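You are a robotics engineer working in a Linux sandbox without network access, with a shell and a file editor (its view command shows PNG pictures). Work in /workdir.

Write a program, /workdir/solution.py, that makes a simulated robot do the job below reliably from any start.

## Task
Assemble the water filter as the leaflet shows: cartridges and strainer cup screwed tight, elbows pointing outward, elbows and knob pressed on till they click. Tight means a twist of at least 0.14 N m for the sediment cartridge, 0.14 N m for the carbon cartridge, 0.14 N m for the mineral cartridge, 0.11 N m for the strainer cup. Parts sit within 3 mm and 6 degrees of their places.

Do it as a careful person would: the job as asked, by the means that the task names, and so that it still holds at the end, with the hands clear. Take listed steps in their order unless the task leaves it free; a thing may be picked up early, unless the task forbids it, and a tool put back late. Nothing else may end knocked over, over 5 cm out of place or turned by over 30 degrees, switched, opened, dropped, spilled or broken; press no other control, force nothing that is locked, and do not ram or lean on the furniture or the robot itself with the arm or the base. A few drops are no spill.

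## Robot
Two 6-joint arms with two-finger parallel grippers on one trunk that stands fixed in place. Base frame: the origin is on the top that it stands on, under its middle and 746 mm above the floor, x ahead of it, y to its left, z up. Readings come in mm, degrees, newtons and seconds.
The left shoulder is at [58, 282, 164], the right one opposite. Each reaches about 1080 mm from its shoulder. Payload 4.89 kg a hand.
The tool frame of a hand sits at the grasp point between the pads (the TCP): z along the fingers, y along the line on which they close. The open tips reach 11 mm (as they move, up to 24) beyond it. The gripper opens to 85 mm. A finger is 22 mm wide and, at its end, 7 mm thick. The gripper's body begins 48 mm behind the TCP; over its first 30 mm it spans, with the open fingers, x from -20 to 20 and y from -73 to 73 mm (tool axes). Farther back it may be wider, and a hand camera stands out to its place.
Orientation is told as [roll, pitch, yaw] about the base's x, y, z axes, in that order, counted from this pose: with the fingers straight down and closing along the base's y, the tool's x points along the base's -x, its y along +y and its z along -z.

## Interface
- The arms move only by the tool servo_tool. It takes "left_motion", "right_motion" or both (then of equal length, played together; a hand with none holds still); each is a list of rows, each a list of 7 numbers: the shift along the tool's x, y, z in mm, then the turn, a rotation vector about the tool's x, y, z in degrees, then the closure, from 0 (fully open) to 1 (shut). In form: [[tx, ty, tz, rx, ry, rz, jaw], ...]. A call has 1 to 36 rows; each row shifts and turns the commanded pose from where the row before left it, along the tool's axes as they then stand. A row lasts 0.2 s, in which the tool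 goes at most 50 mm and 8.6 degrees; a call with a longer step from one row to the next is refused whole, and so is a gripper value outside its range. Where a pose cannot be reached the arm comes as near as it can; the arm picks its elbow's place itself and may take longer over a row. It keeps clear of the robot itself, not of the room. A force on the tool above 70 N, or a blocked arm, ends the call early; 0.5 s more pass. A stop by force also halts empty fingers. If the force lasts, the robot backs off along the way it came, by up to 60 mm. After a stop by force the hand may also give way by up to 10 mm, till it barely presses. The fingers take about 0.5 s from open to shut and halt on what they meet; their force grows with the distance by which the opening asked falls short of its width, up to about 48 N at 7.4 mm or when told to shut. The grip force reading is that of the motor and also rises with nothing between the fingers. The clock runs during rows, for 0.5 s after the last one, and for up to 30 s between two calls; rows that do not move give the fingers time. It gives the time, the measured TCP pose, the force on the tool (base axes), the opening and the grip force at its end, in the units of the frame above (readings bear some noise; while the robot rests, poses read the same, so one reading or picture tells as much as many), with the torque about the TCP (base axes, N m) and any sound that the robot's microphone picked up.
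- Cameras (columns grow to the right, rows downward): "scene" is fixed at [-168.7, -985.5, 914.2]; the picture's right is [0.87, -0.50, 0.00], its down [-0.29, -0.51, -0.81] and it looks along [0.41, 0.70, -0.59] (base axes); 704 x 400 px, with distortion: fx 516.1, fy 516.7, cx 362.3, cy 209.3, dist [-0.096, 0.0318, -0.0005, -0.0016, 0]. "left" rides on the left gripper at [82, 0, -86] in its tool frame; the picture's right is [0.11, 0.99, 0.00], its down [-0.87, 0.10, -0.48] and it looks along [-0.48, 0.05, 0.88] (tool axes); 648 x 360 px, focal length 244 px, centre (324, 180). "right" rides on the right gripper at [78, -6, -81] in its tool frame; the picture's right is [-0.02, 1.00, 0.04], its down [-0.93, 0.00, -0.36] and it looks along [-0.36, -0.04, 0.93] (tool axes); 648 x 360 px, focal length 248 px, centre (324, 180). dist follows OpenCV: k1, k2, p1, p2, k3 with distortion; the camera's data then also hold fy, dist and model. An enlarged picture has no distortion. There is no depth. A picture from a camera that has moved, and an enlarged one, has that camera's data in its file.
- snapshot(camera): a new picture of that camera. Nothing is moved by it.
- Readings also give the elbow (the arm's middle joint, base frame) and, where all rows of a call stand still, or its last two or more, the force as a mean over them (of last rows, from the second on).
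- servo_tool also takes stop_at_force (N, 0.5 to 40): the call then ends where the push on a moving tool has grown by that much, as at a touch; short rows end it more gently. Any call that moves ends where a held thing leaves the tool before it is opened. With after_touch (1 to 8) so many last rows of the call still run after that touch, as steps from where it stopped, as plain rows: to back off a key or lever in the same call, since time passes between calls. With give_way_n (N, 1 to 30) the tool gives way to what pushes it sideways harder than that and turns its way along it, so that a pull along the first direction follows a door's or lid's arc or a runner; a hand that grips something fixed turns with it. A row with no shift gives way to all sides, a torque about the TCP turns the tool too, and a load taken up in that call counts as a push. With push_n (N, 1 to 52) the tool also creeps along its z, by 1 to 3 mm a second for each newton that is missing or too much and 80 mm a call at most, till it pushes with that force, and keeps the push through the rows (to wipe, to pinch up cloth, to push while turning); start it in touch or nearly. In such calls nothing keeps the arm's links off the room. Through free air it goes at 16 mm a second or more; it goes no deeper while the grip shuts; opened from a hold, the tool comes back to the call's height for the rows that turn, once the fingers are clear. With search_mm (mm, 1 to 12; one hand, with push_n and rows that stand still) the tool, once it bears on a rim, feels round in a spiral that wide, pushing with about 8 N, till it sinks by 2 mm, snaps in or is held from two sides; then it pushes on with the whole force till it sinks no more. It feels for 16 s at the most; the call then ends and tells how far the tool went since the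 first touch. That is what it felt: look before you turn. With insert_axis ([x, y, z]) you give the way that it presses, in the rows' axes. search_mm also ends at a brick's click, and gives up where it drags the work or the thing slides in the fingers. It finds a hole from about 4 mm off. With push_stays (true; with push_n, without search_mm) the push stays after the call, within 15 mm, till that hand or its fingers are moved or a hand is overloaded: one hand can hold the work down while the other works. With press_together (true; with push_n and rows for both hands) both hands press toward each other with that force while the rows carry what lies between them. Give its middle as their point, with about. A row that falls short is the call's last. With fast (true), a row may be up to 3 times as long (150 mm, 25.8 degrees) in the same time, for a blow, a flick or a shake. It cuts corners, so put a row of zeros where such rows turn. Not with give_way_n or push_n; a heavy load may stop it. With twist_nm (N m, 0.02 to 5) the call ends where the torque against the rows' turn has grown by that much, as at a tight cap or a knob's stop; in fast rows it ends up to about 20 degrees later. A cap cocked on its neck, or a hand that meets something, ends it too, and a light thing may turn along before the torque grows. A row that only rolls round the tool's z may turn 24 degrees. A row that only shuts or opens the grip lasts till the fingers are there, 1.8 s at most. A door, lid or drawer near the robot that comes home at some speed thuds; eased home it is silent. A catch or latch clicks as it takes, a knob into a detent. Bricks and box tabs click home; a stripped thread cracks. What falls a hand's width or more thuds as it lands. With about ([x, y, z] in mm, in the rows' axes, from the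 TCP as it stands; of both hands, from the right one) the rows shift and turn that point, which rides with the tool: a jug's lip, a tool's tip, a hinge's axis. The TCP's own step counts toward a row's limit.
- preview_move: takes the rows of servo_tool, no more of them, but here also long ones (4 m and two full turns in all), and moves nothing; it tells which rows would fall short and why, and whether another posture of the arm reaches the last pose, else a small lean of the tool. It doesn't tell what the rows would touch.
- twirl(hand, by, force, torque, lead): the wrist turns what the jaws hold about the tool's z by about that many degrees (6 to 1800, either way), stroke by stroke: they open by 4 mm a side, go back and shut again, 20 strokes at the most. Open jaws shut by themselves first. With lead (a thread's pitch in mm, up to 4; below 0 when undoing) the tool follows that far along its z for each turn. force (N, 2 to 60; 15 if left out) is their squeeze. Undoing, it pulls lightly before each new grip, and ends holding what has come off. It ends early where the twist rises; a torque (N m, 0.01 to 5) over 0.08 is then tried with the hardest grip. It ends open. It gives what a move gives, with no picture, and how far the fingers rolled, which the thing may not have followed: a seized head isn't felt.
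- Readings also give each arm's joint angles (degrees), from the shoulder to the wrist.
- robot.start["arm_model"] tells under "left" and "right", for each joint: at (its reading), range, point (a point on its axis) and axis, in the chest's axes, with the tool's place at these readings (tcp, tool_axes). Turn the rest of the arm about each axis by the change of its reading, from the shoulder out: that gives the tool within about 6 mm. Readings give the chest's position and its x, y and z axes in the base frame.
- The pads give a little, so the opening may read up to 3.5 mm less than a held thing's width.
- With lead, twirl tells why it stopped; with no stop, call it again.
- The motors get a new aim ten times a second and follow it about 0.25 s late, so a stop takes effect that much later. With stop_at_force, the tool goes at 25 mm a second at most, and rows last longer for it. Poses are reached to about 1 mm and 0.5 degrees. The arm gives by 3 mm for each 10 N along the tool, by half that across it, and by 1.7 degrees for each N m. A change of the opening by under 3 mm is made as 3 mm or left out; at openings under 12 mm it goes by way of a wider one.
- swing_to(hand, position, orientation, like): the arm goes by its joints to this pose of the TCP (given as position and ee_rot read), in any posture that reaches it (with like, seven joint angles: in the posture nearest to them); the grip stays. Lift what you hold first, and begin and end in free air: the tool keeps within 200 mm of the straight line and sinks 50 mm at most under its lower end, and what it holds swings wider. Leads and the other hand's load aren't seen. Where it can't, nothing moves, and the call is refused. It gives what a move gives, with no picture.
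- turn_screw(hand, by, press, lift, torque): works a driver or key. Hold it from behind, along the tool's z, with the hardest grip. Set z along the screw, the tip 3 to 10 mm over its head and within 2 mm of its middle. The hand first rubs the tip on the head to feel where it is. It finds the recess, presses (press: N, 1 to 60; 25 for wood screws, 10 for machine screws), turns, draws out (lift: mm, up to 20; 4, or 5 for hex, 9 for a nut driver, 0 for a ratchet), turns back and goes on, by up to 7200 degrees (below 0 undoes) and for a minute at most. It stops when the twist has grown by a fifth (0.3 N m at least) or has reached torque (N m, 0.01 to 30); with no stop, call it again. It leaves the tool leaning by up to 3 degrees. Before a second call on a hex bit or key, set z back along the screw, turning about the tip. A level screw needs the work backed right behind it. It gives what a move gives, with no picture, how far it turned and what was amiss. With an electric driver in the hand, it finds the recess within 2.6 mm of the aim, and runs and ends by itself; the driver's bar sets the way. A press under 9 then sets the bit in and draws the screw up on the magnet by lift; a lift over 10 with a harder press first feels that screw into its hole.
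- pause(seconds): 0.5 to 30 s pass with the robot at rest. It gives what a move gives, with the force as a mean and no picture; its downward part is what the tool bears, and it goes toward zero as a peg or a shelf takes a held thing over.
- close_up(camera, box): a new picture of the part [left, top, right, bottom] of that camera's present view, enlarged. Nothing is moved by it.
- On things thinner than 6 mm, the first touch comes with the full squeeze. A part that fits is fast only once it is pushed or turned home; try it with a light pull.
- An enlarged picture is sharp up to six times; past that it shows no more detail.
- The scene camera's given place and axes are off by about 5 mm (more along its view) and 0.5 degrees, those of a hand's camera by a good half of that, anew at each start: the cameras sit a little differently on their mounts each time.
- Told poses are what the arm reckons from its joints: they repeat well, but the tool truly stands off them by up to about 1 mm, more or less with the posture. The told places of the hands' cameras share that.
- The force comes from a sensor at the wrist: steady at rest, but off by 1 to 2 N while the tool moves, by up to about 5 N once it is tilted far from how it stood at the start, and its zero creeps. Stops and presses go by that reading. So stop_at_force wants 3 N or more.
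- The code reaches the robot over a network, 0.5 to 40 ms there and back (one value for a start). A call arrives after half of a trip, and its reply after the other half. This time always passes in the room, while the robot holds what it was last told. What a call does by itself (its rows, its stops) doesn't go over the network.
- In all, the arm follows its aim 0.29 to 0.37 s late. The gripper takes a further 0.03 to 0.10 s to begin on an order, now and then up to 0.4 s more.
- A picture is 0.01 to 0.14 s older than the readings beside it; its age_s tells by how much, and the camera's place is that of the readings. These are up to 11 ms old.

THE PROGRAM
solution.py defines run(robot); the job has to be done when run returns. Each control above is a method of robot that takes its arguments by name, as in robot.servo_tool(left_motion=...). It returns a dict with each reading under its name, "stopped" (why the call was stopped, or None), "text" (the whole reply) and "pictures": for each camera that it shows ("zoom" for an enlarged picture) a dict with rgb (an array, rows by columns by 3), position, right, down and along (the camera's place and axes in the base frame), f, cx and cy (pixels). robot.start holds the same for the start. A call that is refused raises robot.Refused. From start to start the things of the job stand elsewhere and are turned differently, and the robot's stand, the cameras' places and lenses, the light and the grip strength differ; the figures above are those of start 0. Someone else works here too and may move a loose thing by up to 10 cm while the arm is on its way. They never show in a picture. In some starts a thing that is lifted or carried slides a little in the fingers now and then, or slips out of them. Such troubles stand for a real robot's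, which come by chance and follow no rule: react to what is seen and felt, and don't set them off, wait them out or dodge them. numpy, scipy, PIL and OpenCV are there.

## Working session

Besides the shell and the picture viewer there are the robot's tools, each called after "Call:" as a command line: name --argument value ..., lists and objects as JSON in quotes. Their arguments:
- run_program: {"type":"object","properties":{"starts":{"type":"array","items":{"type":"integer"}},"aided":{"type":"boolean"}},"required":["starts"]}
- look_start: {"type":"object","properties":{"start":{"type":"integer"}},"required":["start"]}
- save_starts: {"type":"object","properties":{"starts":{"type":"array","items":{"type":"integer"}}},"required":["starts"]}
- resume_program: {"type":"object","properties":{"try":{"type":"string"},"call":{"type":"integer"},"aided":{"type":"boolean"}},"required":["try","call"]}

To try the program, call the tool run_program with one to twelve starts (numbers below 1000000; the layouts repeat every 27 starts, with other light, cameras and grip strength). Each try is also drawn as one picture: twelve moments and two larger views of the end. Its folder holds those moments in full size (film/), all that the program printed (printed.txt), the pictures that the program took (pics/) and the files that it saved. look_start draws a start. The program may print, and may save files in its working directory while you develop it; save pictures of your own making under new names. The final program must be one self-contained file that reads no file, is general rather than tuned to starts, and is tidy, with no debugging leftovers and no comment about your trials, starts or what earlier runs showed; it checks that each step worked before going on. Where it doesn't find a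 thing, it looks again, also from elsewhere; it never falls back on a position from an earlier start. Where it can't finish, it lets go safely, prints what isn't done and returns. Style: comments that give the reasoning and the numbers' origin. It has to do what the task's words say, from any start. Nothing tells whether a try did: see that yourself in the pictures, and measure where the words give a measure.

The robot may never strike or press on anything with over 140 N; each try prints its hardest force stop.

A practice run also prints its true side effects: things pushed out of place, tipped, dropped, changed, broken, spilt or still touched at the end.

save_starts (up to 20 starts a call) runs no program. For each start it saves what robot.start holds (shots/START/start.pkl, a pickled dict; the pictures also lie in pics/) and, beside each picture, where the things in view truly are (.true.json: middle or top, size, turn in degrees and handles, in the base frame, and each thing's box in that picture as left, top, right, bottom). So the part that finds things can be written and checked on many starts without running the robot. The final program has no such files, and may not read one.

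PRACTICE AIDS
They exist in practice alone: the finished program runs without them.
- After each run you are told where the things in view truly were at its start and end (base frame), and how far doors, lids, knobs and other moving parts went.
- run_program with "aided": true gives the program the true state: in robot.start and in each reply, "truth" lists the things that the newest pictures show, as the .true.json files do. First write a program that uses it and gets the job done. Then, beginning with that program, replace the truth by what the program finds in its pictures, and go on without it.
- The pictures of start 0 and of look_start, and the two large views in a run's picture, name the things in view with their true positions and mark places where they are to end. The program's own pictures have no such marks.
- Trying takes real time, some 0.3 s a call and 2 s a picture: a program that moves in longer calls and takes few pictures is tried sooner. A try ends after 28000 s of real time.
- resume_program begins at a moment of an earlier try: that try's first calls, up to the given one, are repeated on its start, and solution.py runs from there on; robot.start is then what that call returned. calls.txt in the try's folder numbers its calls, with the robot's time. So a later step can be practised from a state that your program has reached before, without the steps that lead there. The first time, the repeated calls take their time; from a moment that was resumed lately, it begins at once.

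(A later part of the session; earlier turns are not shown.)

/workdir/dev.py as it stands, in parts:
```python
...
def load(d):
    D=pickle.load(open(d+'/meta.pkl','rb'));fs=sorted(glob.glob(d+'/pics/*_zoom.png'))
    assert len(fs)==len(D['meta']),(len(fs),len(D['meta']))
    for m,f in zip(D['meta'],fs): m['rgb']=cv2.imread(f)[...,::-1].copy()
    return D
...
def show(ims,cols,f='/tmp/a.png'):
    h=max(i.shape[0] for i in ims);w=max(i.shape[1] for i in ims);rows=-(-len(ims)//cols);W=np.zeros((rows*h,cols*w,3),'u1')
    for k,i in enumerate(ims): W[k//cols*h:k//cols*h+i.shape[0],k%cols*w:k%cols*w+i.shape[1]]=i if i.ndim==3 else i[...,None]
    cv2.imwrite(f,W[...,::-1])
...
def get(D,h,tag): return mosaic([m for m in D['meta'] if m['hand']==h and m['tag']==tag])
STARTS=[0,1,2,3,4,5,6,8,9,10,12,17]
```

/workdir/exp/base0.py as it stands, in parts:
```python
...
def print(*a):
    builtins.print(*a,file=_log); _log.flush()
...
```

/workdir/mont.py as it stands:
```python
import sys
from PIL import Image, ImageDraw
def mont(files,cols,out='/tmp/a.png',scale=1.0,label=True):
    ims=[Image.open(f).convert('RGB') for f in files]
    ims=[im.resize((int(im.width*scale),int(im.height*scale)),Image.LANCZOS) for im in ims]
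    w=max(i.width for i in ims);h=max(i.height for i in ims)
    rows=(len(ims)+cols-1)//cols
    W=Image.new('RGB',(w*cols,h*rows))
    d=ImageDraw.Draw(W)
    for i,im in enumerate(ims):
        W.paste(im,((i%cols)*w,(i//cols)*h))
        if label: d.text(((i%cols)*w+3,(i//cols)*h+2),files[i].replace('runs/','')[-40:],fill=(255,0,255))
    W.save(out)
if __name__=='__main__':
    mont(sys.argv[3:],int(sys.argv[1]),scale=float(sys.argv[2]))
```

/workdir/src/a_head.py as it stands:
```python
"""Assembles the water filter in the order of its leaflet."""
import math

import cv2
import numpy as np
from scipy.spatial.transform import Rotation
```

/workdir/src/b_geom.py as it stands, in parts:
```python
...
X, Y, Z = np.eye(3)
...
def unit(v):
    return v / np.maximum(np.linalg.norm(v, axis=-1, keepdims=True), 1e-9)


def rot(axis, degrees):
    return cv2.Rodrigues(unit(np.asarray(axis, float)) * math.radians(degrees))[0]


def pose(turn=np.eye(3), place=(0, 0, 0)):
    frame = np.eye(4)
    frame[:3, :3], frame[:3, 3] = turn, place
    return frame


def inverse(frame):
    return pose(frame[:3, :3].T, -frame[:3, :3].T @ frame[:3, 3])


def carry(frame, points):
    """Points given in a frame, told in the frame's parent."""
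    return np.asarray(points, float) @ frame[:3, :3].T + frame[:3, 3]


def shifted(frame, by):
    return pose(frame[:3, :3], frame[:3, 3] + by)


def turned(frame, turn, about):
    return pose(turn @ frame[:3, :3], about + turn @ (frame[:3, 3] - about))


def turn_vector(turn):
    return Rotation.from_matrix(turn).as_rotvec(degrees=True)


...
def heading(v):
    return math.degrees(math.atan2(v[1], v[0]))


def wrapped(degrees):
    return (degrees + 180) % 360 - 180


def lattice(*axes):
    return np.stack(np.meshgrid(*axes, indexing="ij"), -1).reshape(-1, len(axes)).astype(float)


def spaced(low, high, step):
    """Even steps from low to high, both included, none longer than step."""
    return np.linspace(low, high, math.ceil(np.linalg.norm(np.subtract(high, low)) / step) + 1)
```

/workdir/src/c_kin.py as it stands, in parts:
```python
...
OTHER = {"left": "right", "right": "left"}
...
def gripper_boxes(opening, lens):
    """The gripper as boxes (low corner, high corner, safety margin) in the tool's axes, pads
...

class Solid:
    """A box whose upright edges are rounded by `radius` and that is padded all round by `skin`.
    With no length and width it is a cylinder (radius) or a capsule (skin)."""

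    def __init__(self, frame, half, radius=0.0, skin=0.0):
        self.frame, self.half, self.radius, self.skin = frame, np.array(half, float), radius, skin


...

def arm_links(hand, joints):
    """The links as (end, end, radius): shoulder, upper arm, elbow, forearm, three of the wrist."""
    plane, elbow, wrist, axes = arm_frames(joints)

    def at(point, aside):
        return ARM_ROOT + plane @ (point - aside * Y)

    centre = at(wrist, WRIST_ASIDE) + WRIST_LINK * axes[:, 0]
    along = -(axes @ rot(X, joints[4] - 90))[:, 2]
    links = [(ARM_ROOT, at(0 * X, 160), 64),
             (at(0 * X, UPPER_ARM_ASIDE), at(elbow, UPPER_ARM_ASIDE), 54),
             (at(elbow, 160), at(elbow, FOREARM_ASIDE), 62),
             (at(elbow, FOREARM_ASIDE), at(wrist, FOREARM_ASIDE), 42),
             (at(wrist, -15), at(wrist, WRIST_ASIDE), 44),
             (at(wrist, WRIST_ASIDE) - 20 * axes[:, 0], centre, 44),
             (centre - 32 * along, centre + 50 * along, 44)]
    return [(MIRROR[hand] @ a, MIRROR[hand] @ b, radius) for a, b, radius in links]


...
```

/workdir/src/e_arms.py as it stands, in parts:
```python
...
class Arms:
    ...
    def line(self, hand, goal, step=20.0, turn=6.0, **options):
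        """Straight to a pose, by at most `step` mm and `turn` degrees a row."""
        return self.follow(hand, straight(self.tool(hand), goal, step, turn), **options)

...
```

View /tmp/a.png

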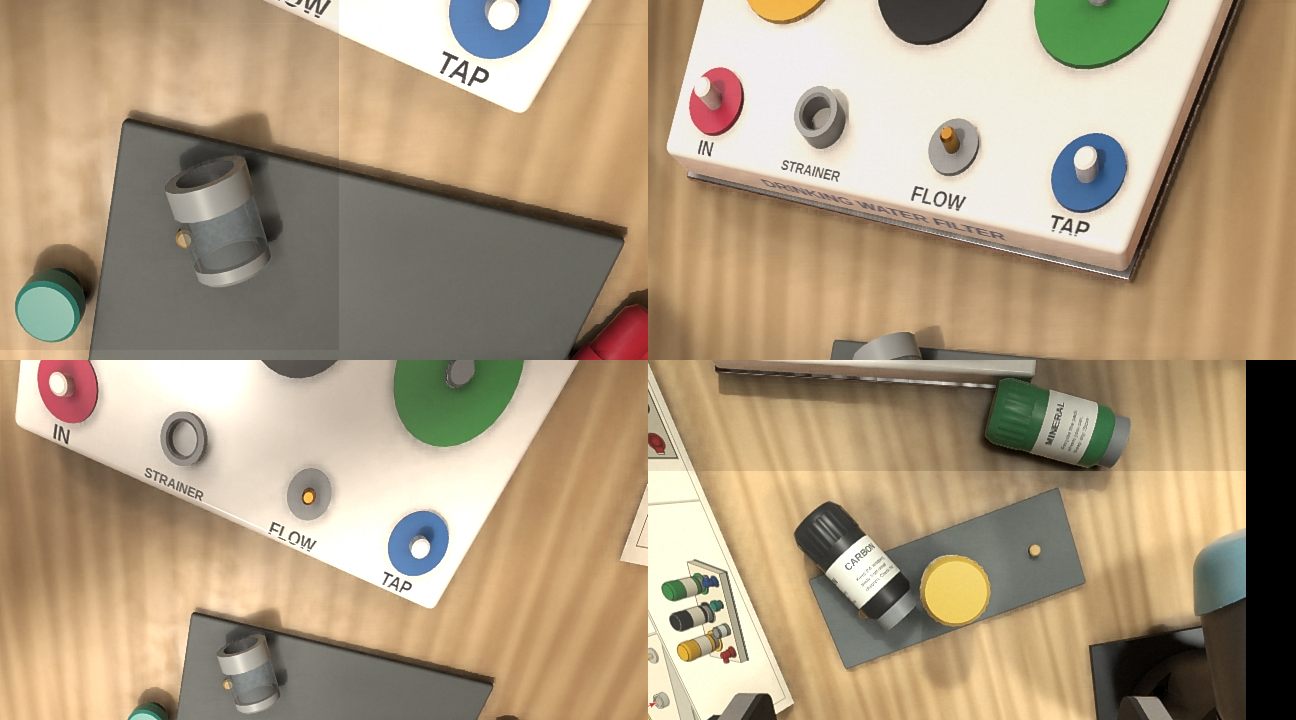

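```bash
cd /workdir && mkdir -p old && cp -r src old/src_v1 && python3 - <<'EOF'
import re
s=open('src/c_kin.py').read()
a=s.index('class Solid:');b=s.index('def arm_links')
open('src/c_kin.py','w').write(s[:a]+s[b:])
EOF
git init -q . 2>/dev/null; printf 'runs\nshots\npics\nstart0\n__pycache__\n' > .gitignore
mv src/a_head.py src/00_head.py; mv src/b_geom.py src/10_geom.py; mv src/c_kin.py src/30_kin.py; mv src/d_room.py src/35_room.py; mv src/e_arms.py src/60_arms.py
cat > src/15_solids.py <<'EOF'


# ---------------------------------------------------------------------------
# Solids: what is in the way of a hand or of a line of sight
# ---------------------------------------------------------------------------

FAR = 3000.0


class Solid:
    """A box whose upright edges are rounded by `radius` and that is padded all round by `skin`.
    With no length and width it is a cylinder (radius) or a capsule (skin). Lines of sight see a
    cylinder as a cone whose radius grows by `taper` for each mm of height."""

    def __init__(self, frame, half, radius=0.0, skin=0.0, taper=0.0):
        self.frame, self.half = frame, np.array(half, float)
        self.radius, self.skin, self.taper = radius, skin, taper

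    def placed(self, frame, scale=1.0, padding=0.0):
        return Solid(frame @ pose(self.frame[:3, :3], scale * self.frame[:3, 3]), scale * self.half,
                     scale * self.radius, scale * self.skin + padding, self.taper)


def block(frame, low, high):
    return Solid(frame @ pose(place=np.add(low, high) / 2), np.subtract(high, low) / 2)


def drum(frame, radius, low, high, taper=0.0):
    return Solid(frame @ pose(place=(low + high) / 2 * Z), (high - low) / 2 * Z, radius, 0, taper)


def rod(a, b, radius):
    along = unit(b - a)
    across = unit(np.cross(along, [0.3, 0.5, 0.7]))
    frame = pose(np.c_[across, np.cross(along, across), along], (a + b) / 2)
    return Solid(frame, np.linalg.norm(b - a) / 2 * Z, skin=radius)


def corner_distance(a, b):
    return np.sqrt(np.maximum(a, 0) ** 2 + np.maximum(b, 0) ** 2) + np.minimum(np.maximum(a, b), 0)


class Obstacles:
    """Many solids, packed so that one array operation deals with all of them."""

    def __init__(self, solids):
        self.axes = np.array([s.frame[:3, :3] for s in solids], np.float32)
        self.origin = np.array([s.frame[:3, 3] @ s.frame[:3, :3] for s in solids], np.float32)
        self.half = np.array([s.half for s in solids], np.float32)
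        self.radius, self.skin, self.taper = np.array(
            [(s.radius, s.skin, s.taper) for s in solids], np.float32).T

    def distances(self, points, which=slice(None)):
        """Signed distance of each solid (rows) to each point (columns)."""
        local = np.asarray(points, np.float32) @ self.axes[which] - self.origin[which, None]
        over = np.abs(local) - self.half[which, None]
        flat = corner_distance(over[..., 0], over[..., 1]) - self.radius[which, None]
        return corner_distance(flat, over[..., 2]) - self.skin[which, None]

    def gap(self, balls, enough=30.0):
        """The least room between these balls (x, y, z, radius) and the solids, up to `enough`."""
        middle = balls[:, :3].mean(axis=0)
        extent = (np.linalg.norm(balls[:, :3] - middle, axis=1) + balls[:, 3]).max()
        near = self.distances(middle[None])[:, 0] < extent + enough
        if not near.any():
            return enough
        return min(enough, float((self.distances(balls[:, :3], near) - balls[:, 3]).min()))

    def hide(self, points, eyes, shrink=0.1):
        """Which points a solid hides from their eyes. Solids shrink a little, so that points on
        their surface stay in sight."""
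        start = np.asarray(points, np.float32) @ self.axes - self.origin[:, None]
        way = np.asarray(eyes - points, np.float32) @ self.axes + np.float32(1e-6)
        is_round = ~self.half[:, :2].any(axis=1)
        extent = self.half + self.skin[:, None] - shrink + np.outer(is_round, [FAR, FAR, 0])
        middle, spread = -start / way, extent[:, None].astype(np.float32) / np.abs(way)
        enter = np.maximum.reduce([*(middle - spread).T, 0 * middle.T[0]]).T
        leave = np.minimum.reduce([*(middle + spread).T, 0 * middle.T[0] + 1]).T
        # Along the line, (distance from the axis)^2 - (the cone's radius)^2 is a t^2 + 2 b t + c.
        girth = np.where(is_round, self.radius + self.skin - shrink, 2 * FAR)[:, None]
        girth, growth = girth + self.taper[:, None] * start[..., 2], self.taper[:, None] * way[..., 2]
        a = way[..., 0] ** 2 + way[..., 1] ** 2 - growth ** 2
        b = start[..., 0] * way[..., 0] + start[..., 1] * way[..., 1] - girth * growth
        c = start[..., 0] ** 2 + start[..., 1] ** 2 - girth ** 2
        t = np.array([enter, leave, np.clip(-b / np.maximum(a, 1e-6), enter, leave)])
        return ((enter < leave) & ((a * t + 2 * b) * t + c < 0).any(axis=0)).any(axis=0)
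EOF
sed -i '/^FAR = 3000.0/d' src/35_room.py
cat > src/20_shapes.py <<'EOF'


# ---------------------------------------------------------------------------
# What the things look like
# ---------------------------------------------------------------------------

class Shape:
    """A thing's edges, colours and solids in its own frame, whose origin is under its foot."""

    def __init__(self, name, spacing):
        self.name, self.spacing = name, spacing  # spacing: mm between the samples of an edge
        self.edges = np.zeros((0, 6))  # point, direction
        self.flanks = np.zeros((0, 8))  # of round faces: point on the axis, axis, radius, taper
        self.spots, self.paints = np.zeros((0, 3)), []
        self.solids = []

    def add_line(self, a, b):
        points = spaced(np.array(a, float), b, self.spacing)
        self.edges = np.r_[self.edges, np.c_[(points[1:] + points[:-1]) / 2, unit(np.diff(points, axis=0))]]

    def add_rectangle(self, half_x, half_y, z):
        corners = [(half_x, half_y, z), (-half_x, half_y, z), (-half_x, -half_y, z), (half_x, -half_y, z)]
        for a, b in zip(corners, corners[1:] + corners[:1]):
            self.add_line(a, b)

    def add_ring(self, frame, radius, z):
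        out = spokes(max(12, round(math.tau * radius / self.spacing)))
        ring = np.c_[carry(frame, radius * out + z * Z), np.cross(Z, out) @ frame[:3, :3].T]
        self.edges = np.r_[self.edges, ring]

    def add_spots(self, points, paint):
        self.spots = np.r_[self.spots, points]
        self.paints += [paint] * len(points)

    def add_turned(self, frame, outline):
        """A body of revolution about the frame's z. The outline runs upward by its corners
        (radius, z, paint of the face that follows); every corner shows as a ring."""
        for (r0, z0, paint), (r1, z1, _) in zip(outline, outline[1:] + outline[-1:]):
            if r0:
                self.add_ring(frame, r0, z0)
            if z1 > z0:
                taper = (r1 - r0) / (z1 - z0)
                self.solids.append(drum(frame, (r0 + r1) / 2, z0, z1, taper))
                self.flanks = np.r_[self.flanks, [[*carry(frame, z * Z), *frame[:3, 2], r, taper]
                                                  for r, z in between((r0, z0), (r1, z1), self.spacing)]]
            if paint:
                for r, z in between((r0, z0), (r1, z1), 3 * self.spacing):
                    self.add_spots(carry(frame, r * spokes(math.ceil(2 * r / self.spacing)) + z * Z), paint)

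    def outline(self, eyes):
        """Edge points, their directions and whether they show, for each of several eyes. A round
        face adds the two lines along which the line of sight grazes it."""
        foot, axis, radius, taper = np.split(self.flanks, [3, 6, 7], axis=1)
        sight = eyes[:, None] - foot
        along = (sight * axis).sum(axis=-1, keepdims=True)
        toward = sight - along * axis
        cosine = (radius + taper * along) / np.maximum(np.linalg.norm(toward, axis=-1, keepdims=True), 1e-6)
        grazed = np.abs(cosine[..., 0]) < 1
        aside = np.sqrt(np.maximum(1 - cosine ** 2, 0)) * np.cross(axis, unit(toward))
        rows = [np.broadcast_to(self.edges, (len(eyes), *self.edges.shape))]
        for out in (cosine * unit(toward) + aside, cosine * unit(toward) - aside):
            rows.append(np.concatenate([foot + radius * out, unit(axis + taper * out)], axis=-1))
        points, directions = np.split(np.concatenate(rows, axis=1), 2, axis=-1)
        shows = np.c_[np.ones((len(eyes), len(self.edges)), bool), grazed, grazed]
        return points, directions, shows & self.in_sight(points, eyes)

    def in_sight(self, points, eyes):
        points, eyes = np.broadcast_arrays(points, eyes[:, None])
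        hidden = Obstacles(self.solids).hide(points.reshape(-1, 3), eyes.reshape(-1, 3))
        return ~hidden.reshape(points.shape[:2])


def spokes(count):
    angles = np.arange(count) * math.tau / count
    return np.c_[np.cos(angles), np.sin(angles), np.zeros(count)]


def between(a, b, step):
    points = spaced(np.array(a, float), b, step)
    return (points[1:] + points[:-1]) / 2


class Thing:
    """A shape at a place. The whole kit comes larger or smaller by one common scale."""

    def __init__(self, shape, frame, scale):
        self.shape, self.frame, self.scale = shape, frame, scale

    def at(self, points):
        return carry(self.frame, self.scale * np.asarray(points, float))

    def moved_to(self, frame):
        return Thing(self.shape, frame, self.scale)

    def middle(self):
        return self.at(self.shape.edges[:, 2].max() / 2 * Z)

    def solids(self):
        return [solid.placed(self.frame, self.scale) for solid in self.shape.solids]


def cartridge(name, colour):
    shape = Shape(name, 4)
    shape.add_turned(pose(), [(0, 0, None), (19, 0, "grey"), (19, 12, colour), (24, 18, colour),
                              (24, 29, "white"), (24, 68, colour), (24.3, 102, colour),
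                              (19, 110, colour), (0, 110, None)])
    return shape


def cup():
    shape = Shape("strainer cup", 2)
    shape.add_turned(pose(), [(12.5, 0, None), (16.7, 0, "grey"), (16.7, 12, None), (15.5, 12, None),
                              (15, 35, "grey"), (15, 40, None), (13, 42, "grey"), (0, 42, None)])
    return shape


def mesh():
    shape = Shape("mesh strainer", 1.5)
    shape.add_turned(pose(), [(0, 0, None), (7, 0, "grey"), (7, 27, "grey"), (7, 32, "white"), (0, 32, None)])
    return shape


def elbow(name, colour):
    shape = Shape(name, 2)
    shape.add_turned(pose(), [(0, 0, None), (11.3, 0, colour), (11.3, 14, None), (9.7, 14, colour),
                              (9.7, 34, colour), (6.5, 37.7, colour), (0, 37.7, None)])
    shape.add_turned(pose(rot(Y, 90), 26 * Z), [(7.5, 5, colour), (7.5, 18.5, None), (6.4, 18.5, None),
                                                (6.4, 21.8, None), (0, 21.8, None)])
    return shape


def knob():
    shape = Shape("flow knob", 2)
    shape.add_turned(pose(), [(0, 0, "teal"), (11, 0, "teal"), (11, 12, "teal"), (15, 12, "teal"),
                              (15, 24, None), (13, 26, "teal"), (0, 26, None)])
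    return shape


DECK = 34.5


def manifold():
    shape = Shape("manifold", 3)
    shape.solids.append(block(pose(), (-127, -68, 0), (127, 68, DECK)))
    shape.add_rectangle(127, 68, DECK)
    shape.add_spots(lattice(np.arange(-120, 121, 20), [-15], [DECK]), "white")
    for x, y, radius, colour, stud, height in [
            (-80, 26, 29, "yellow", 6, 12), (0, 26, 29, "black", 6, 12), (80, 26, 29, "green", 6, 12),
            (-102, -44, 16, "red", 5, 12), (102, -44, 16, "blue", 5, 12), (36, -44, 12, "grey", 3.5, 11)]:
        shape.add_turned(pose(place=(x, y, DECK)), [(radius, 0, None), (radius, 3, colour), (stud, 3, None),
                                                    (stud, 3 + height, None), (0, 3 + height, None)])
    shape.add_turned(pose(place=(-36, -44, DECK)), [(12, 0, None), (12, 10, None), (9.3, 10, None)])
    return shape


MANIFOLD = manifold()
YELLOW, BLACK, GREEN = (cartridge("sediment cartridge", "yellow"), cartridge("carbon cartridge", "black"),
                        cartridge("mineral cartridge", "green"))
MESH, CUP, KNOB = mesh(), cup(), knob()
RED, BLUE = elbow("red elbow", "red"), elbow("blue elbow", "blue")
PARTS = (YELLOW, BLACK, GREEN, MESH, CUP, RED, BLUE, KNOB)
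EOF
cat > src/40_view.py <<'EOF'


# ---------------------------------------------------------------------------
# Pictures, and fitting shapes to them
# ---------------------------------------------------------------------------

def joined(pictures):
    """One picture from close-ups taken from one place: (tones, focal length, centre). Tones are
    logarithms, so that the close-ups' different exposures can be evened out where they overlap."""
    focal = min(picture["f"] for picture in pictures)
    corners = [(np.array([(0, 0), picture["rgb"].shape[1::-1]]) - [picture["cx"], picture["cy"]])
               * focal / picture["f"] for picture in pictures]
    low, high = np.min(corners, axis=(0, 1)), np.max(corners, axis=(0, 1))
    width, height = np.round(high - low).astype(int)
    tones = np.full((height, width, 3), np.nan, np.float32)
    gains = [0.0]
    for picture, (corner, _) in zip(pictures, corners):
        zoom = focal / picture["f"]
        placing = np.c_[zoom * np.eye(2), corner - low + (zoom - 1) / 2]
        tile = cv2.warpAffine(np.log(picture["rgb"] + np.float32(DARK)), placing, (width, height),
                              borderValue=(np.nan,) * 3)
        overlap = (tones - tile)[np.isfinite(tones + tile)]
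        if overlap.size:
            gains.append(np.median(overlap))
        tones = np.where(np.isnan(tones), tile + np.float32(gains[-1]), tones)
    return tones - np.float32(np.mean(gains)), focal, -low - 0.5


DARK = 30.0  # added before the logarithm, so that the grain in dark areas isn't blown up


class View:
    """A picture from a hand's camera, with the solids of the robot that stood in its way."""

    def __init__(self, pictures, tool, mount, blockers):
        self.tones, self.focal, self.centre = joined(pictures)
        self.tool, self.mount, self.blockers = tool, mount, blockers
        smooth = cv2.GaussianBlur(self.tones, (5, 5), 0.8)
        dx, dy = (np.nan_to_num(cv2.Sobel(smooth, -1, *order, scale=1 / 8)) for order in ((1, 0), (0, 1)))
        # Gradients with their angle doubled: light-to-dark and dark-to-light then count alike.
        doubled = cv2.GaussianBlur(np.dstack([(dx * dx - dy * dy).sum(axis=2), (2 * dx * dy).sum(axis=2)]),
                                   (3, 3), 0.6)
        steepness = np.linalg.norm(doubled, axis=2, keepdims=True) ** 0.5
        grain = max(3 * np.median(steepness[::4, ::4]), 0.025)
        self.slopes = doubled / (steepness * grain + 1e-9)  # length 1 for an edge just above the grain

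    def camera(self):
        return self.tool @ self.mount

    def pixels(self, points):
        local = carry(inverse(self.camera()), points)
        return local[..., :2] / np.maximum(local[..., 2:], 1) * self.focal + self.centre

    def contains(self, pixels):
        return np.all((pixels > 3) & (pixels < np.array(self.tones.shape[1::-1]) - 4), axis=-1)

    def match(self, thing, reach, others):
        """Pairs the thing's edges with the picture's, looking about `reach` mm to each side.
        Gives the points, the directions across the edges, the offsets found and their trust."""
        eye = self.camera()[:3, 3]
        points, directions, shows = thing.shape.outline(carry(inverse(thing.frame), [eye]) / thing.scale)
        points, directions = thing.at(points[shows]), directions[shows] @ thing.frame[:3, :3].T
        seen = self.contains(self.pixels(points))
        seen[seen] = ~Obstacles(self.blockers + others).hide(points[seen], eye, shrink=-1)
        if not seen.any():
            return np.zeros((0, 3)), np.zeros((0, 3)), np.zeros(0), np.zeros(0)
        points, directions = points[seen], directions[seen]
        across = unit(np.cross(points - eye, directions))
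        pixel = np.mean((points - eye) @ self.camera()[:3, 2]) / self.focal  # in mm
        reach = max(reach, pixel)
        steps = np.arange(-math.ceil(4 * reach / pixel), math.ceil(4 * reach / pixel) + 1) * pixel / 1.5
        at = self.pixels(points)
        probes = at[:, None] + steps[:, None] * (self.pixels(points + across) - at)[:, None]
        u, v = unit(self.pixels(points + directions) - at).T
        slopes = cv2.remap(self.slopes, probes.astype(np.float32), None, cv2.INTER_CUBIC)
        aligned = slopes[..., 0] * (v * v - u * u)[:, None] - slopes[..., 1] * (2 * u * v)[:, None]
        steep = np.maximum(2 * aligned - np.linalg.norm(slopes, axis=2), 0)  # zero from 30 degrees off
        before, peak, after = steep[:, :-2], steep[:, 1:-1], steep[:, 2:]
        is_peak = (peak > before) & (peak >= after)
        offsets = steps[1:-1] + is_peak * (steps[1] - steps[0]) * (after - before) / np.maximum(
            2 * (2 * peak - before - after), 1e-6)
        trust = is_peak * peak ** 2 / (peak ** 2 + 1) * np.exp(-0.5 * (offsets / reach) ** 2)
        best = np.arange(len(points)), trust.argmax(axis=1)
        return points, across, offsets[best], trust[best]


FREE = (4, 4, 4, 12, 12, 12, 0)
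FLAT = (4, 4, 0, 0, 0, 4, 0)


def fit(thing, views, freedom=FREE, reaches=(3, 2, 1.5, 1, 0.7, 0.5, 0.3, 0.3), others=(), remount=False):
    """Moves the thing till its edges lie on those in the views. `freedom` tells how far it may be
    off: shifts, turns about the base's axes and scale. With `remount` the camera's place on the
    hand, which the views share, is corrected as well."""
    freedom = np.r_[freedom, np.repeat([3, 0.5], 3) * remount]
    gone = np.zeros(len(freedom))
    for reach in reaches:
        middle, normal, pull = thing.middle(), np.eye(len(freedom)), -gone
        for view in views:
            points, across, offsets, trust = view.match(thing, reach, list(others))
            axes, eye = view.camera()[:3, :3], view.camera()[:3, 3]
            effect = freedom * np.c_[across, np.radians(np.cross(points - middle, across)),
                                     (across * (points - middle)).sum(axis=1),
                                     -across @ axes, -np.radians(np.cross(points - eye, across)) @ axes]
            weighted = effect.T * trust / (2 * reach) ** 2
            normal, pull = normal + weighted @ effect, pull + weighted @ offsets
        step = np.linalg.solve(normal, pull)
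        gone += step
        shift, spin, (growth,), slide, swivel = np.split(step * freedom, [3, 6, 7, 10])
        frame = turned(thing.frame, rot(spin, np.linalg.norm(spin)), middle)
        thing = Thing(thing.shape, shifted(frame, shift + growth * (frame[:3, 3] - middle)), thing.scale * (1 + growth))
        views[0].mount[:] = views[0].mount @ pose(rot(swivel, np.linalg.norm(swivel)), slide)
    return thing
EOF
cat >> dev.py <<'EOF'
import types,sys,time,os
def lib(upto='59'):
    src=''.join(open(f).read() for f in sorted(glob.glob('/workdir/src/*.py')) if os.path.basename(f)[:2]<=upto)
    fn='/tmp/sol_%d.py'%os.getpid();open(fn,'w').write(src);m=types.ModuleType('sol');sys.modules['sol']=m;exec(compile(src,fn,'exec'),m.__dict__);return m
def view(S,D,h,tag,mount):
    ms=[m for m in D['meta'] if m['hand']==h and m['tag']==tag];m=ms[0]
    bl=[S.block(m['tool'],lo,hi) for lo,hi,_ in S.gripper_boxes(m['w'],mount[:3,3])[:-1]]+[S.rod(*l) for l in S.arm_links(h,m['q'])[:4]+S.arm_links(S.OTHER[h],m['qo'])[:2]]
    return S.View(ms,m['tool'],mount,bl)
def draw(S,v,things,crop=None,size=320,reach=.4,dots=True):
    im=np.nan_to_num(np.exp(v.tones)-S.DARK).clip(0,255).astype('u1');o=np.zeros(2);k=1
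    if crop is not None:
        t=things[0];P=v.pixels(t.at(t.shape.edges[:,:3]));c=(P.min(0)+P.max(0))/2;r=(P.max(0)-P.min(0)).max()*crop;k=size/r;o=c-r/2
        im=cv2.warpAffine(im,np.c_[k*np.eye(2),-k*o],(size,size),flags=cv2.INTER_CUBIC)
    for t in things if dots else []:
        p,a,off,tr=v.match(t,reach,[])
        for q,w in zip((v.pixels(p)-o)*k,tr): cv2.circle(im,tuple(np.round(q*8).astype(int)),8,(0,255,0) if w>.4 else (255,0,255),-1,cv2.LINE_AA,3)
    return im
np.set_printoptions(precision=2,suppress=True,linewidth=200)
EOF
cat > t1.py <<'EOF'
from dev import *
S=lib();ims=[]
for s in STARTS[:6]:
    D=load('runs/011_start%d'%s);t=D['truth']['filter manifold']
    for h in S.HANDS:
        M=D['mount'][h].copy();t0=time.time();V=[view(S,D,h,'cal%d'%k,M) for k in range(7)]
        T=S.Thing(S.MANIFOLD,S.pose(S.rot(S.Z,t['yaw']),[*t['centre'][:2],t['foot_top_z'][0]]),t['size'][0]/264)
        F=S.fit(T,V,(5,5,5,0,0,3,.03),(5,4,3,2,1.5,1,1,.7,.5,.5),remount=True)
        d=S.inverse(D['mount'][h])@M
        print(s,h,F.frame[:3,3]-T.frame[:3,3],round(S.wrapped(S.heading(F.frame[:3,0])-t['yaw']),2),round(F.scale/T.scale,4),M[:3,3]-D['mount'][h][:3,3],S.turn_vector(d[:3,:3]),np.array([v.match(F,.5,[])[3].mean() for v in V]),round(time.time()-t0,1))
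    ims.append(draw(S,V[5],[F]))
show(ims,2)
EOF
python3 t1.py
```

```text
0 left [ 1.98  0.06 -1.22] -0.33 0.9995 [1.26 3.13 3.04] [0.09 0.33 0.2 ] [0.65 0.67 0.53 0.66 0.62 0.6  0.62] 0.3
0 right [ 1.43  0.63 -1.04] -0.29 1.0009 [-2.22  0.66  4.23] [-0.08  0.5   0.03] [0.64 0.54 0.62 0.64 0.69 0.52 0.63] 0.3
1 left [-0.55 -2.28 -1.06] -0.1 0.9955 [-1.57  5.79  1.62] [ 0.53 -0.13  0.14] [0.58 0.62 0.67 0.6  0.55 0.65 0.4 ] 0.3
1 right [-0.37 -2.19 -1.1 ] 0.35 0.9978 [ 0.08 -3.77 -0.98] [ 0.05  0.52 -0.12] [0.56 0.6  0.64 0.57 0.64 0.63 0.6 ] 0.3
2 left [ 0.02  2.2  -1.05] 0.51 0.9999 [0.95 1.75 1.22] [ 0.1   0.17 -0.37] [0.59 0.65 0.66 0.58 0.55 0.61 0.54] 0.3
2 right [ 0.02  2.19 -1.06] 0.67 1.0021 [ 0.95 -4.54  0.15] [ 0.07  0.26 -0.01] [0.61 0.64 0.67 0.62 0.5  0.63 0.36] 0.3
3 left [-2.66  0.09  0.03] 0.35 0.996 [-0.53 -0.48  1.66] [-0.1   0.83 -0.3 ] [0.64 0.61 0.56 0.63 0.62 0.63 0.61] 0.3
3 right [-2.4   0.39 -0.82] 0.12 0.9967 [ 1.17  0.54 -1.48] [ 0.22 -0.06  0.27] [0.61 0.62 0.57 0.61 0.55 0.51 0.55] 0.3
4 left [-2.39 -0.09 -0.98] 0.01 0.9998 [-1.24  3.82 -0.95] [-0.22  0.18 -0.13] [0.63 0.66 0.63 0.66 0.58 0.64 0.65] 0.3
4 right [-2.46  0.1  -1.09] -0.14 0.9961 [0.25 3.03 0.95] [ 0.55 -0.05  0.38] [0.62 0.64 0.6  0.63 0.59 0.46 0.55] 0.3
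5 left [-0.87  1.71 -0.52] -0.2 1.0028 [-0.47  0.38 -3.82] [-0.01  0.01  0.06] [0.61 0.7  0.69 0.61 0.69 0.7  0.73] 0.3
5 right [-0.03  1.42 -1.53] 0.09 1.019 [ 2.67 -3.25 -2.36] [-0.92  0.57 -0.02] [0.61 0.63 0.59 0.55 0.26 0.39 0.33] 0.3
```

View /tmp/a.png

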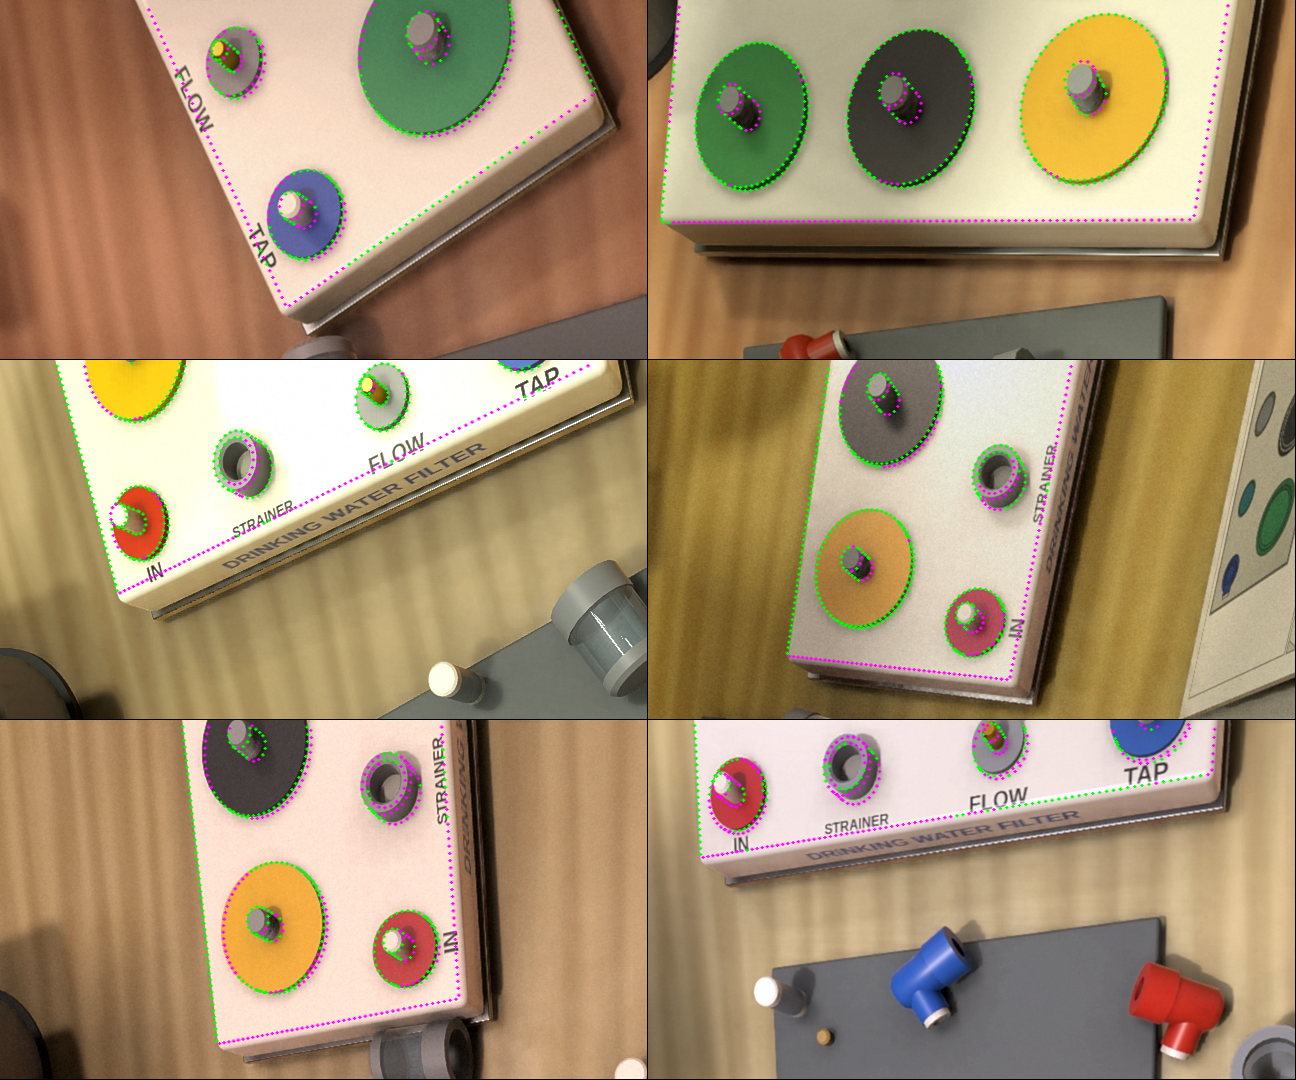

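```bash
cd /workdir && cat > dims.py <<'EOF'
from dev import *
def refine(S,build,P,cases,fixed=(),iters=6,freedom=None,remount=False,reach=.5,reaches=(2,1.5,1,.7,.5,.5)):
    """cases: list of [thing,views]"""
    keys=[k for k in P if k not in fixed];P={k:v+1e-3*(i+1)/len(P) if k in keys else v for i,(k,v) in enumerate(P.items())}
    fr=np.r_[freedom,np.repeat([3,.5],3)*remount]
    for it in range(iters):
        sh=build(P);alts=[build({**P,k:P[k]+1e-6}) for k in keys];H=np.eye(len(keys))*2;g=np.zeros(len(keys));tt=[]
        for c in cases:
            T=c[0]=S.fit(S.Thing(sh,c[0].frame,c[0].scale),c[1],freedom,reaches,remount=remount);A=[];B=[];b=[];w=[]
            for v in c[1]:
                p,a,off,tr=v.match(T,reach*(2 if it<2 else 1),[]);C=v.camera();eye=S.carry(S.inverse(T.frame),[C[:3,3]])/T.scale;m=T.middle()
                if not len(p):continue
                p0=T.at(sh.outline(eye)[0][0]);idx=((p[:,None]-p0)**2).sum(-1).argmin(1)
                B.append(np.array([((T.at(s.outline(eye)[0][0])-p0)[idx]*a).sum(1)/1e-6 for s in alts]).T)
                A.append(fr*np.c_[a,np.radians(np.cross(p-m,a)),(a*(p-m)).sum(1),-a@C[:3,:3],-np.radians(np.cross(p-C[:3,3],a))@C[:3,:3]]);b.append(off);px=np.linalg.norm(m-C[:3,3])/v.focal;w.append(tr/max(px,.25)**2*.25);tt.append(tr.mean())
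            A,B,b,w=map(np.concatenate,(A,B,b,w));K=np.linalg.inv(A.T*w@A+np.eye(13)*.1);X=B.T*w@A
            H+=B.T*w@B-X@K@X.T;g+=B.T*w@b-X@K@(A.T*w@b)
        d=np.linalg.solve(H,g).clip(-1.5,1.5)
        for k,x in zip(keys,d):P[k]+=x
        if it in(0,iters-1):print(it,round(np.mean(tt),3),{k:round(float(P[k]),2) for k in keys},flush=True)
    return P
EOF
cat > t2.py <<'EOF'
from dims import *
S=lib()
def build(P):
    globals().update(P);sh=S.Shape('m',3);sh.solids.append(S.block(S.pose(),(-bx,-by,0),(bx,by,bz)));sh.add_rectangle(bx,by,bz)
    for x,y,r,h,sr,sh_ in[(-cx,cy,cr,ch,csr,csh),(0,cy,cr,ch,csr,csh),(cx,cy,cr,ch,csr,csh),(-ex,ey,er,eh,esr,esh),(ex,ey,er,eh,esr,esh),(kx,ky,kr,kh,ksr,ksh)]:
        sh.add_turned(S.pose(place=(x,y,34)),[(r,0,None),(r,h,None),(sr,h,None),(sr,sh_,None),(0,sh_,None)])
    sh.add_turned(S.pose(place=(mx,my,34)),[(mr,0,None),(mr,mh,None),(mi,mh,None)]);return sh
P=dict(bx=129.5,by=69.5,bz=33,cx=80,cy=28,cr=29,ch=3,csr=6,csh=15,ex=102,ey=-42,er=16,eh=3,esr=5,esh=15,kx=36,ky=-42,kr=12,kh=3,ksr=3.5,ksh=14,mx=-36,my=-42,mr=12,mh=10,mi=9.3)
cases=[];tr=[]
for s in STARTS[:8]:
    D=load('runs/011_start%d'%s);t=D['truth']['filter manifold']
    for h in S.HANDS:
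        M=D['mount'][h].copy();V=[view(S,D,h,'cal%d'%k,M) for k in range(7)]
        T=S.Thing(build(P),S.pose(S.rot(S.Z,t['yaw']),[*t['centre'][:2],t['foot_top_z'][0]]),t['size'][0]/264);tr.append(T)
        cases.append([S.fit(T,V,(5,5,5,0,0,3,.03),(5,5,4,4,3,3,2,2,2),remount=True),V])
refine(S,build,P,cases,fixed=['cx'],freedom=(5,5,5,0,0,3,.03),remount=True,iters=8)
E=np.array([[*((c[0].frame[:3,3]-T.frame[:3,3])@T.frame[:3,:3]),100*(c[0].scale/T.scale-1)] for c,T in zip(cases,tr)]);print(E.mean(0),E.std(0),(E[::2]-E[1::2]).std(0))
EOF
time python3 t2.py; python3 mont.py 2 1 runs/006_start7/{stud_side,stud_side2,cup_ob,cup_side,mesh_side,blue_ob}.png
```

```text
0 0.864 {'bx': 129.64, 'by': 69.65, 'bz': 31.57, 'cy': 28.02, 'cr': 28.99, 'ch': 1.94, 'csr': 5.62, 'csh': 13.99, 'ex': 102.04, 'ey': -41.99, 'er': 16.04, 'eh': 1.82, 'esr': 4.77, 'esh': 14.49, 'kx': 35.98, 'ky': -41.97, 'kr': 12.14, 'kh': 2.01, 'ksr': 3.32, 'ksh': 12.82, 'mx': -35.99, 'my': -41.99, 'mr': 11.71, 'mh': 9.62, 'mi': 8.74}
7 0.832 {'bx': 129.67, 'by': 69.67, 'bz': 31.41, 'cy': 28.03, 'cr': 28.99, 'ch': 1.87, 'csr': 5.26, 'csh': 14.81, 'ex': 102.05, 'ey': -41.98, 'er': 16.04, 'eh': 1.71, 'esr': 4.76, 'esh': 14.44, 'kx': 35.99, 'ky': -41.97, 'kr': 12.17, 'kh': 1.77, 'ksr': 3.34, 'ksh': 12.13, 'mx': -36.03, 'my': -41.97, 'mr': 11.56, 'mh': 10.39, 'mi': 8.5}
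[ 0.01  0.17  0.41 -0.02] [0.42 0.36 0.37 0.16] [0.42 0.27 0.49 0.18]
real	0m57.498s
user	1m10.108s
sys	0m0.686s
```

View /tmp/a.png

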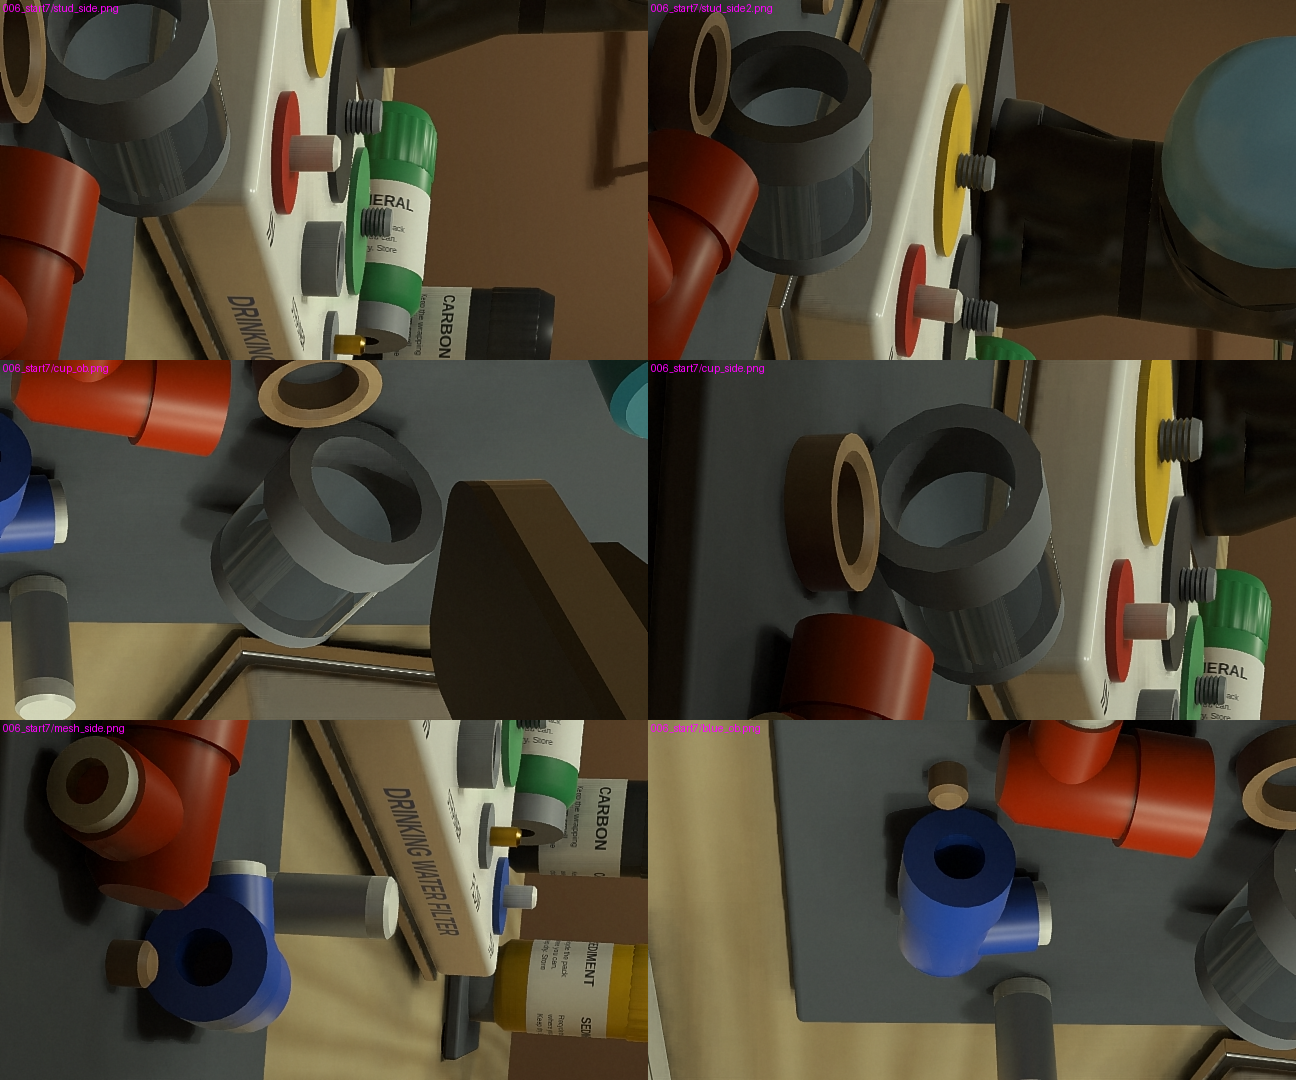

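```bash
cd /workdir && cat grid.py | head -20; cat > t3.py <<'EOF'
from dev import *
from grid import rect
S=lib();ims=[]
D=load('runs/011_start2');print({k:(v['centre'],v['size'],v['yaw'],v['foot_top_z']) for k,v in D['truth'].items() if 'board' in k or 'leaf' in k or 'mani' in k})
for s in STARTS:
    T=pickle.load(open('runs/011_start%d/meta.pkl'%s,'rb'))['truth'];print(s,T['filter manifold']['size'][0],*[(T[k]['size'],T[k]['yaw']) for k in('water filter leaflet','cartridge board','fittings board') if k in T])
t=D['truth']['filter manifold'];sc=t['size'][0]/264
def rc(v,F,xr,yr,ppm):
    P=S.lattice(np.arange(*yr,1/ppm)[::-1],np.arange(*xr,1/ppm),[0])[:,[1,0,2]];w=len(np.arange(*xr,1/ppm))
    im=cv2.remap(draw(S,v,[]),v.pixels(F.at(P)).reshape(-1,w,2).astype('f4'),None,cv2.INTER_CUBIC)
    for x in range(-400,400,20):
        c=(255,255,0) if x%100==0 else (90,200,200)
        u=round((x-xr[0])*ppm);cv2.line(im,(u,0),(u,9999),c,1);u=round((yr[1]-x)*ppm)-1;cv2.line(im,(0,u),(9999,u),c,1)
    return im
for h,n in(('right','fittings board'),('left','cartridge board')):
    M=D['mount'][h].copy();V=[view(S,D,h,'cal%d'%k,M) for k in range(7)]
    T=S.Thing(S.MANIFOLD,S.pose(S.rot(S.Z,t['yaw']),[*t['centre'][:2],t['foot_top_z'][0]]),sc)
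    F=S.fit(T,V,(5,5,5,0,0,3,.03),(5,4,3,2,1.5,1,1,.7,.5,.5),remount=True);b=D['truth'][n]
    ims.append(rc(view(S,D,h,'scan2',M),S.Thing(None,S.pose(S.rot(S.Z,b['yaw']),[*b['centre'][:2],F.frame[2,3]+12]),sc),(-90,90),(-130,130),2.4))
b=D['truth']['water filter leaflet']
ims.append(draw(S,view(S,D,'left','leaf',M),[]));ims[-1]=np.vstack([ims[-1],cv2.resize(get(D,'right','scan0')['rgb'],(ims[-1].shape[1],264))])
show([np.hstack([i[:624] for i in ims])],1)
EOF
python3 - <<'EOF'
s=open('/workdir/src/20_shapes.py').read()
a=s.index('DECK = ');b=s.index('MANIFOLD = manifold()')
s=s[:a]+'''DECK = 34.0


def manifold():
    shape = Shape("manifold", 3)
    shape.solids.append(block(pose(), (-129.7, -69.7, 0), (129.7, 69.7, 31.5)))
    shape.add_rectangle(129.7, 69.7, 31.5)
    shape.add_spots(lattice(np.arange(-120, 121, 20), [-13], [DECK]), "white")
    for x, y, radius, colour, stud, height in [
            (-80, 28, 29, "yellow", 5.3, 15), (0, 28, 29, "black", 5.3, 15), (80, 28, 29, "green", 5.3, 15),
            (-102, -42, 16, "red", 4.8, 14.5), (102, -42, 16, "blue", 4.8, 14.5), (36, -42, 12, "grey", 3.3, 12.3)]:
        shape.add_turned(pose(place=(x, y, DECK)), [(radius, 0, None), (radius, 2, colour), (stud, 2, None),
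                                                    (stud, height, None), (0, height, None)])
    shape.add_turned(pose(place=(-36, -42, DECK)), [(11.6, 0, None), (11.6, 10.4, None), (8.5, 10.4, None)])
    return shape


'''+s[b:]
open('/workdir/src/20_shapes.py','w').write(s)
EOF
python3 t3.py
```

```text
import pickle,numpy as np,cv2,sys
def rect(p,O,U,V,ur,vr,ppm,step=10):
    us=np.arange(ur[0],ur[1],1/ppm);vs=np.arange(vr[0],vr[1],1/ppm)
    P=np.array(O)+us[None,:,None]*np.array(U)+vs[:,None,None]*np.array(V)
    q=(P-p['position'])@np.c_[p['right'],p['down'],p['along']]
    im=cv2.remap(p['rgb'],(p['cx']+p['f']*q[...,0]/q[...,2]-.5).astype('f4'),(p['cy']+p['f']*q[...,1]/q[...,2]-.5).astype('f4'),cv2.INTER_CUBIC)
    im=(255*(im/255.)**0.6).astype('u1')
    ov=im.copy()
    for u in range(int(np.ceil(ur[0]/step))*step,ur[1],step):
        x=int((u-ur[0])*ppm);cv2.line(ov,(x,0),(x,9999),(0,255,255),1)
        if u%(2*step)==0: cv2.putText(im,str(u),(x+1,10),0,.35,(255,255,0));cv2.putText(ov,str(u),(x+1,10),0,.35,(255,255,0))
    for v in range(int(np.ceil(vr[0]/step))*step,vr[1],step):
        y=int((v-vr[0])*ppm);cv2.line(ov,(0,y),(9999,y),(0,255,255),1)
        if v%(2*step)==0: cv2.putText(im,str(v),(0,y-1),0,.35,(255,255,0));cv2.putText(ov,str(v),(0,y-1),0,.35,(255,255,0))
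    return cv2.addWeighted(im,.75,ov,.25,0)
{'filter manifold': ([250.0, 117.0, 22.0], [262.0, 143.0, 50.0], 3.0, [-3.0, 46.0]), 'water filter leaflet': ([571.0, 147.0, 129.0], [420.0, 193.0, 265.0], -83.0, [-3.0, 262.0]), 'fittings board': ([303.0, -104.0, 5.0], [149.0, 209.0, 17.0], -78.0, [-3.0, 14.0]), 'cartridge board': ([259.0, 354.0, 5.0], [89.0, 239.0, 17.0], -90.0, [-3.0, 14.0])}
0 274.0 ([420.0, 193.0, 265.0], -86.0) ([93.0, 249.0, 18.0], -86.0) ([155.0, 218.0, 18.0], -86.0)
1 282.0 ([420.0, 193.0, 265.0], -96.0) ([96.0, 256.0, 18.0], -88.0) ([160.0, 224.0, 18.0], -84.0)
2 262.0 ([420.0, 193.0, 265.0], -83.0) ([89.0, 239.0, 17.0], -90.0) ([149.0, 209.0, 17.0], -78.0)
3 263.0 ([420.0, 193.0, 265.0], -97.0) ([90.0, 239.0, 17.0], -89.0) ([150.0, 209.0, 17.0], -97.0)
4 261.0 ([420.0, 193.0, 265.0], -93.0) ([89.0, 237.0, 17.0], -92.0) ([148.0, 207.0, 17.0], -94.0)
5 257.0 ([420.0, 193.0, 265.0], -94.0) ([88.0, 234.0, 17.0], -93.0) ([146.0, 205.0, 17.0], -96.0)
6 279.0 ([420.0, 193.0, 265.0], -81.0) ([95.0, 254.0, 18.0], -80.0) ([159.0, 222.0, 18.0], -93.0)
8 260.0 ([420.0, 193.0, 265.0], -94.0) ([89.0, 236.0, 17.0], -85.0) ([148.0, 207.0, 17.0], -93.0)
9 255.0 ([420.0, 193.0, 265.0], -101.0) ([87.0, 232.0, 16.0], -86.0) ([145.0, 203.0, 16.0], -95.0)
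10 245.0 ([420.0, 193.0, 265.0], -86.0) ([84.0, 223.0, 16.0], -75.0) ([139.0, 195.0, 16.0], -86.0)
12 254.0 ([420.0, 193.0, 265.0], -93.0) ([87.0, 231.0, 16.0], -94.0) ([144.0, 202.0, 16.0], -88.0)
17 244.0 ([420.0, 193.0, 265.0], -98.0) ([83.0, 222.0, 16.0], -101.0) ([139.0, 194.0, 16.0], -96.0)
```

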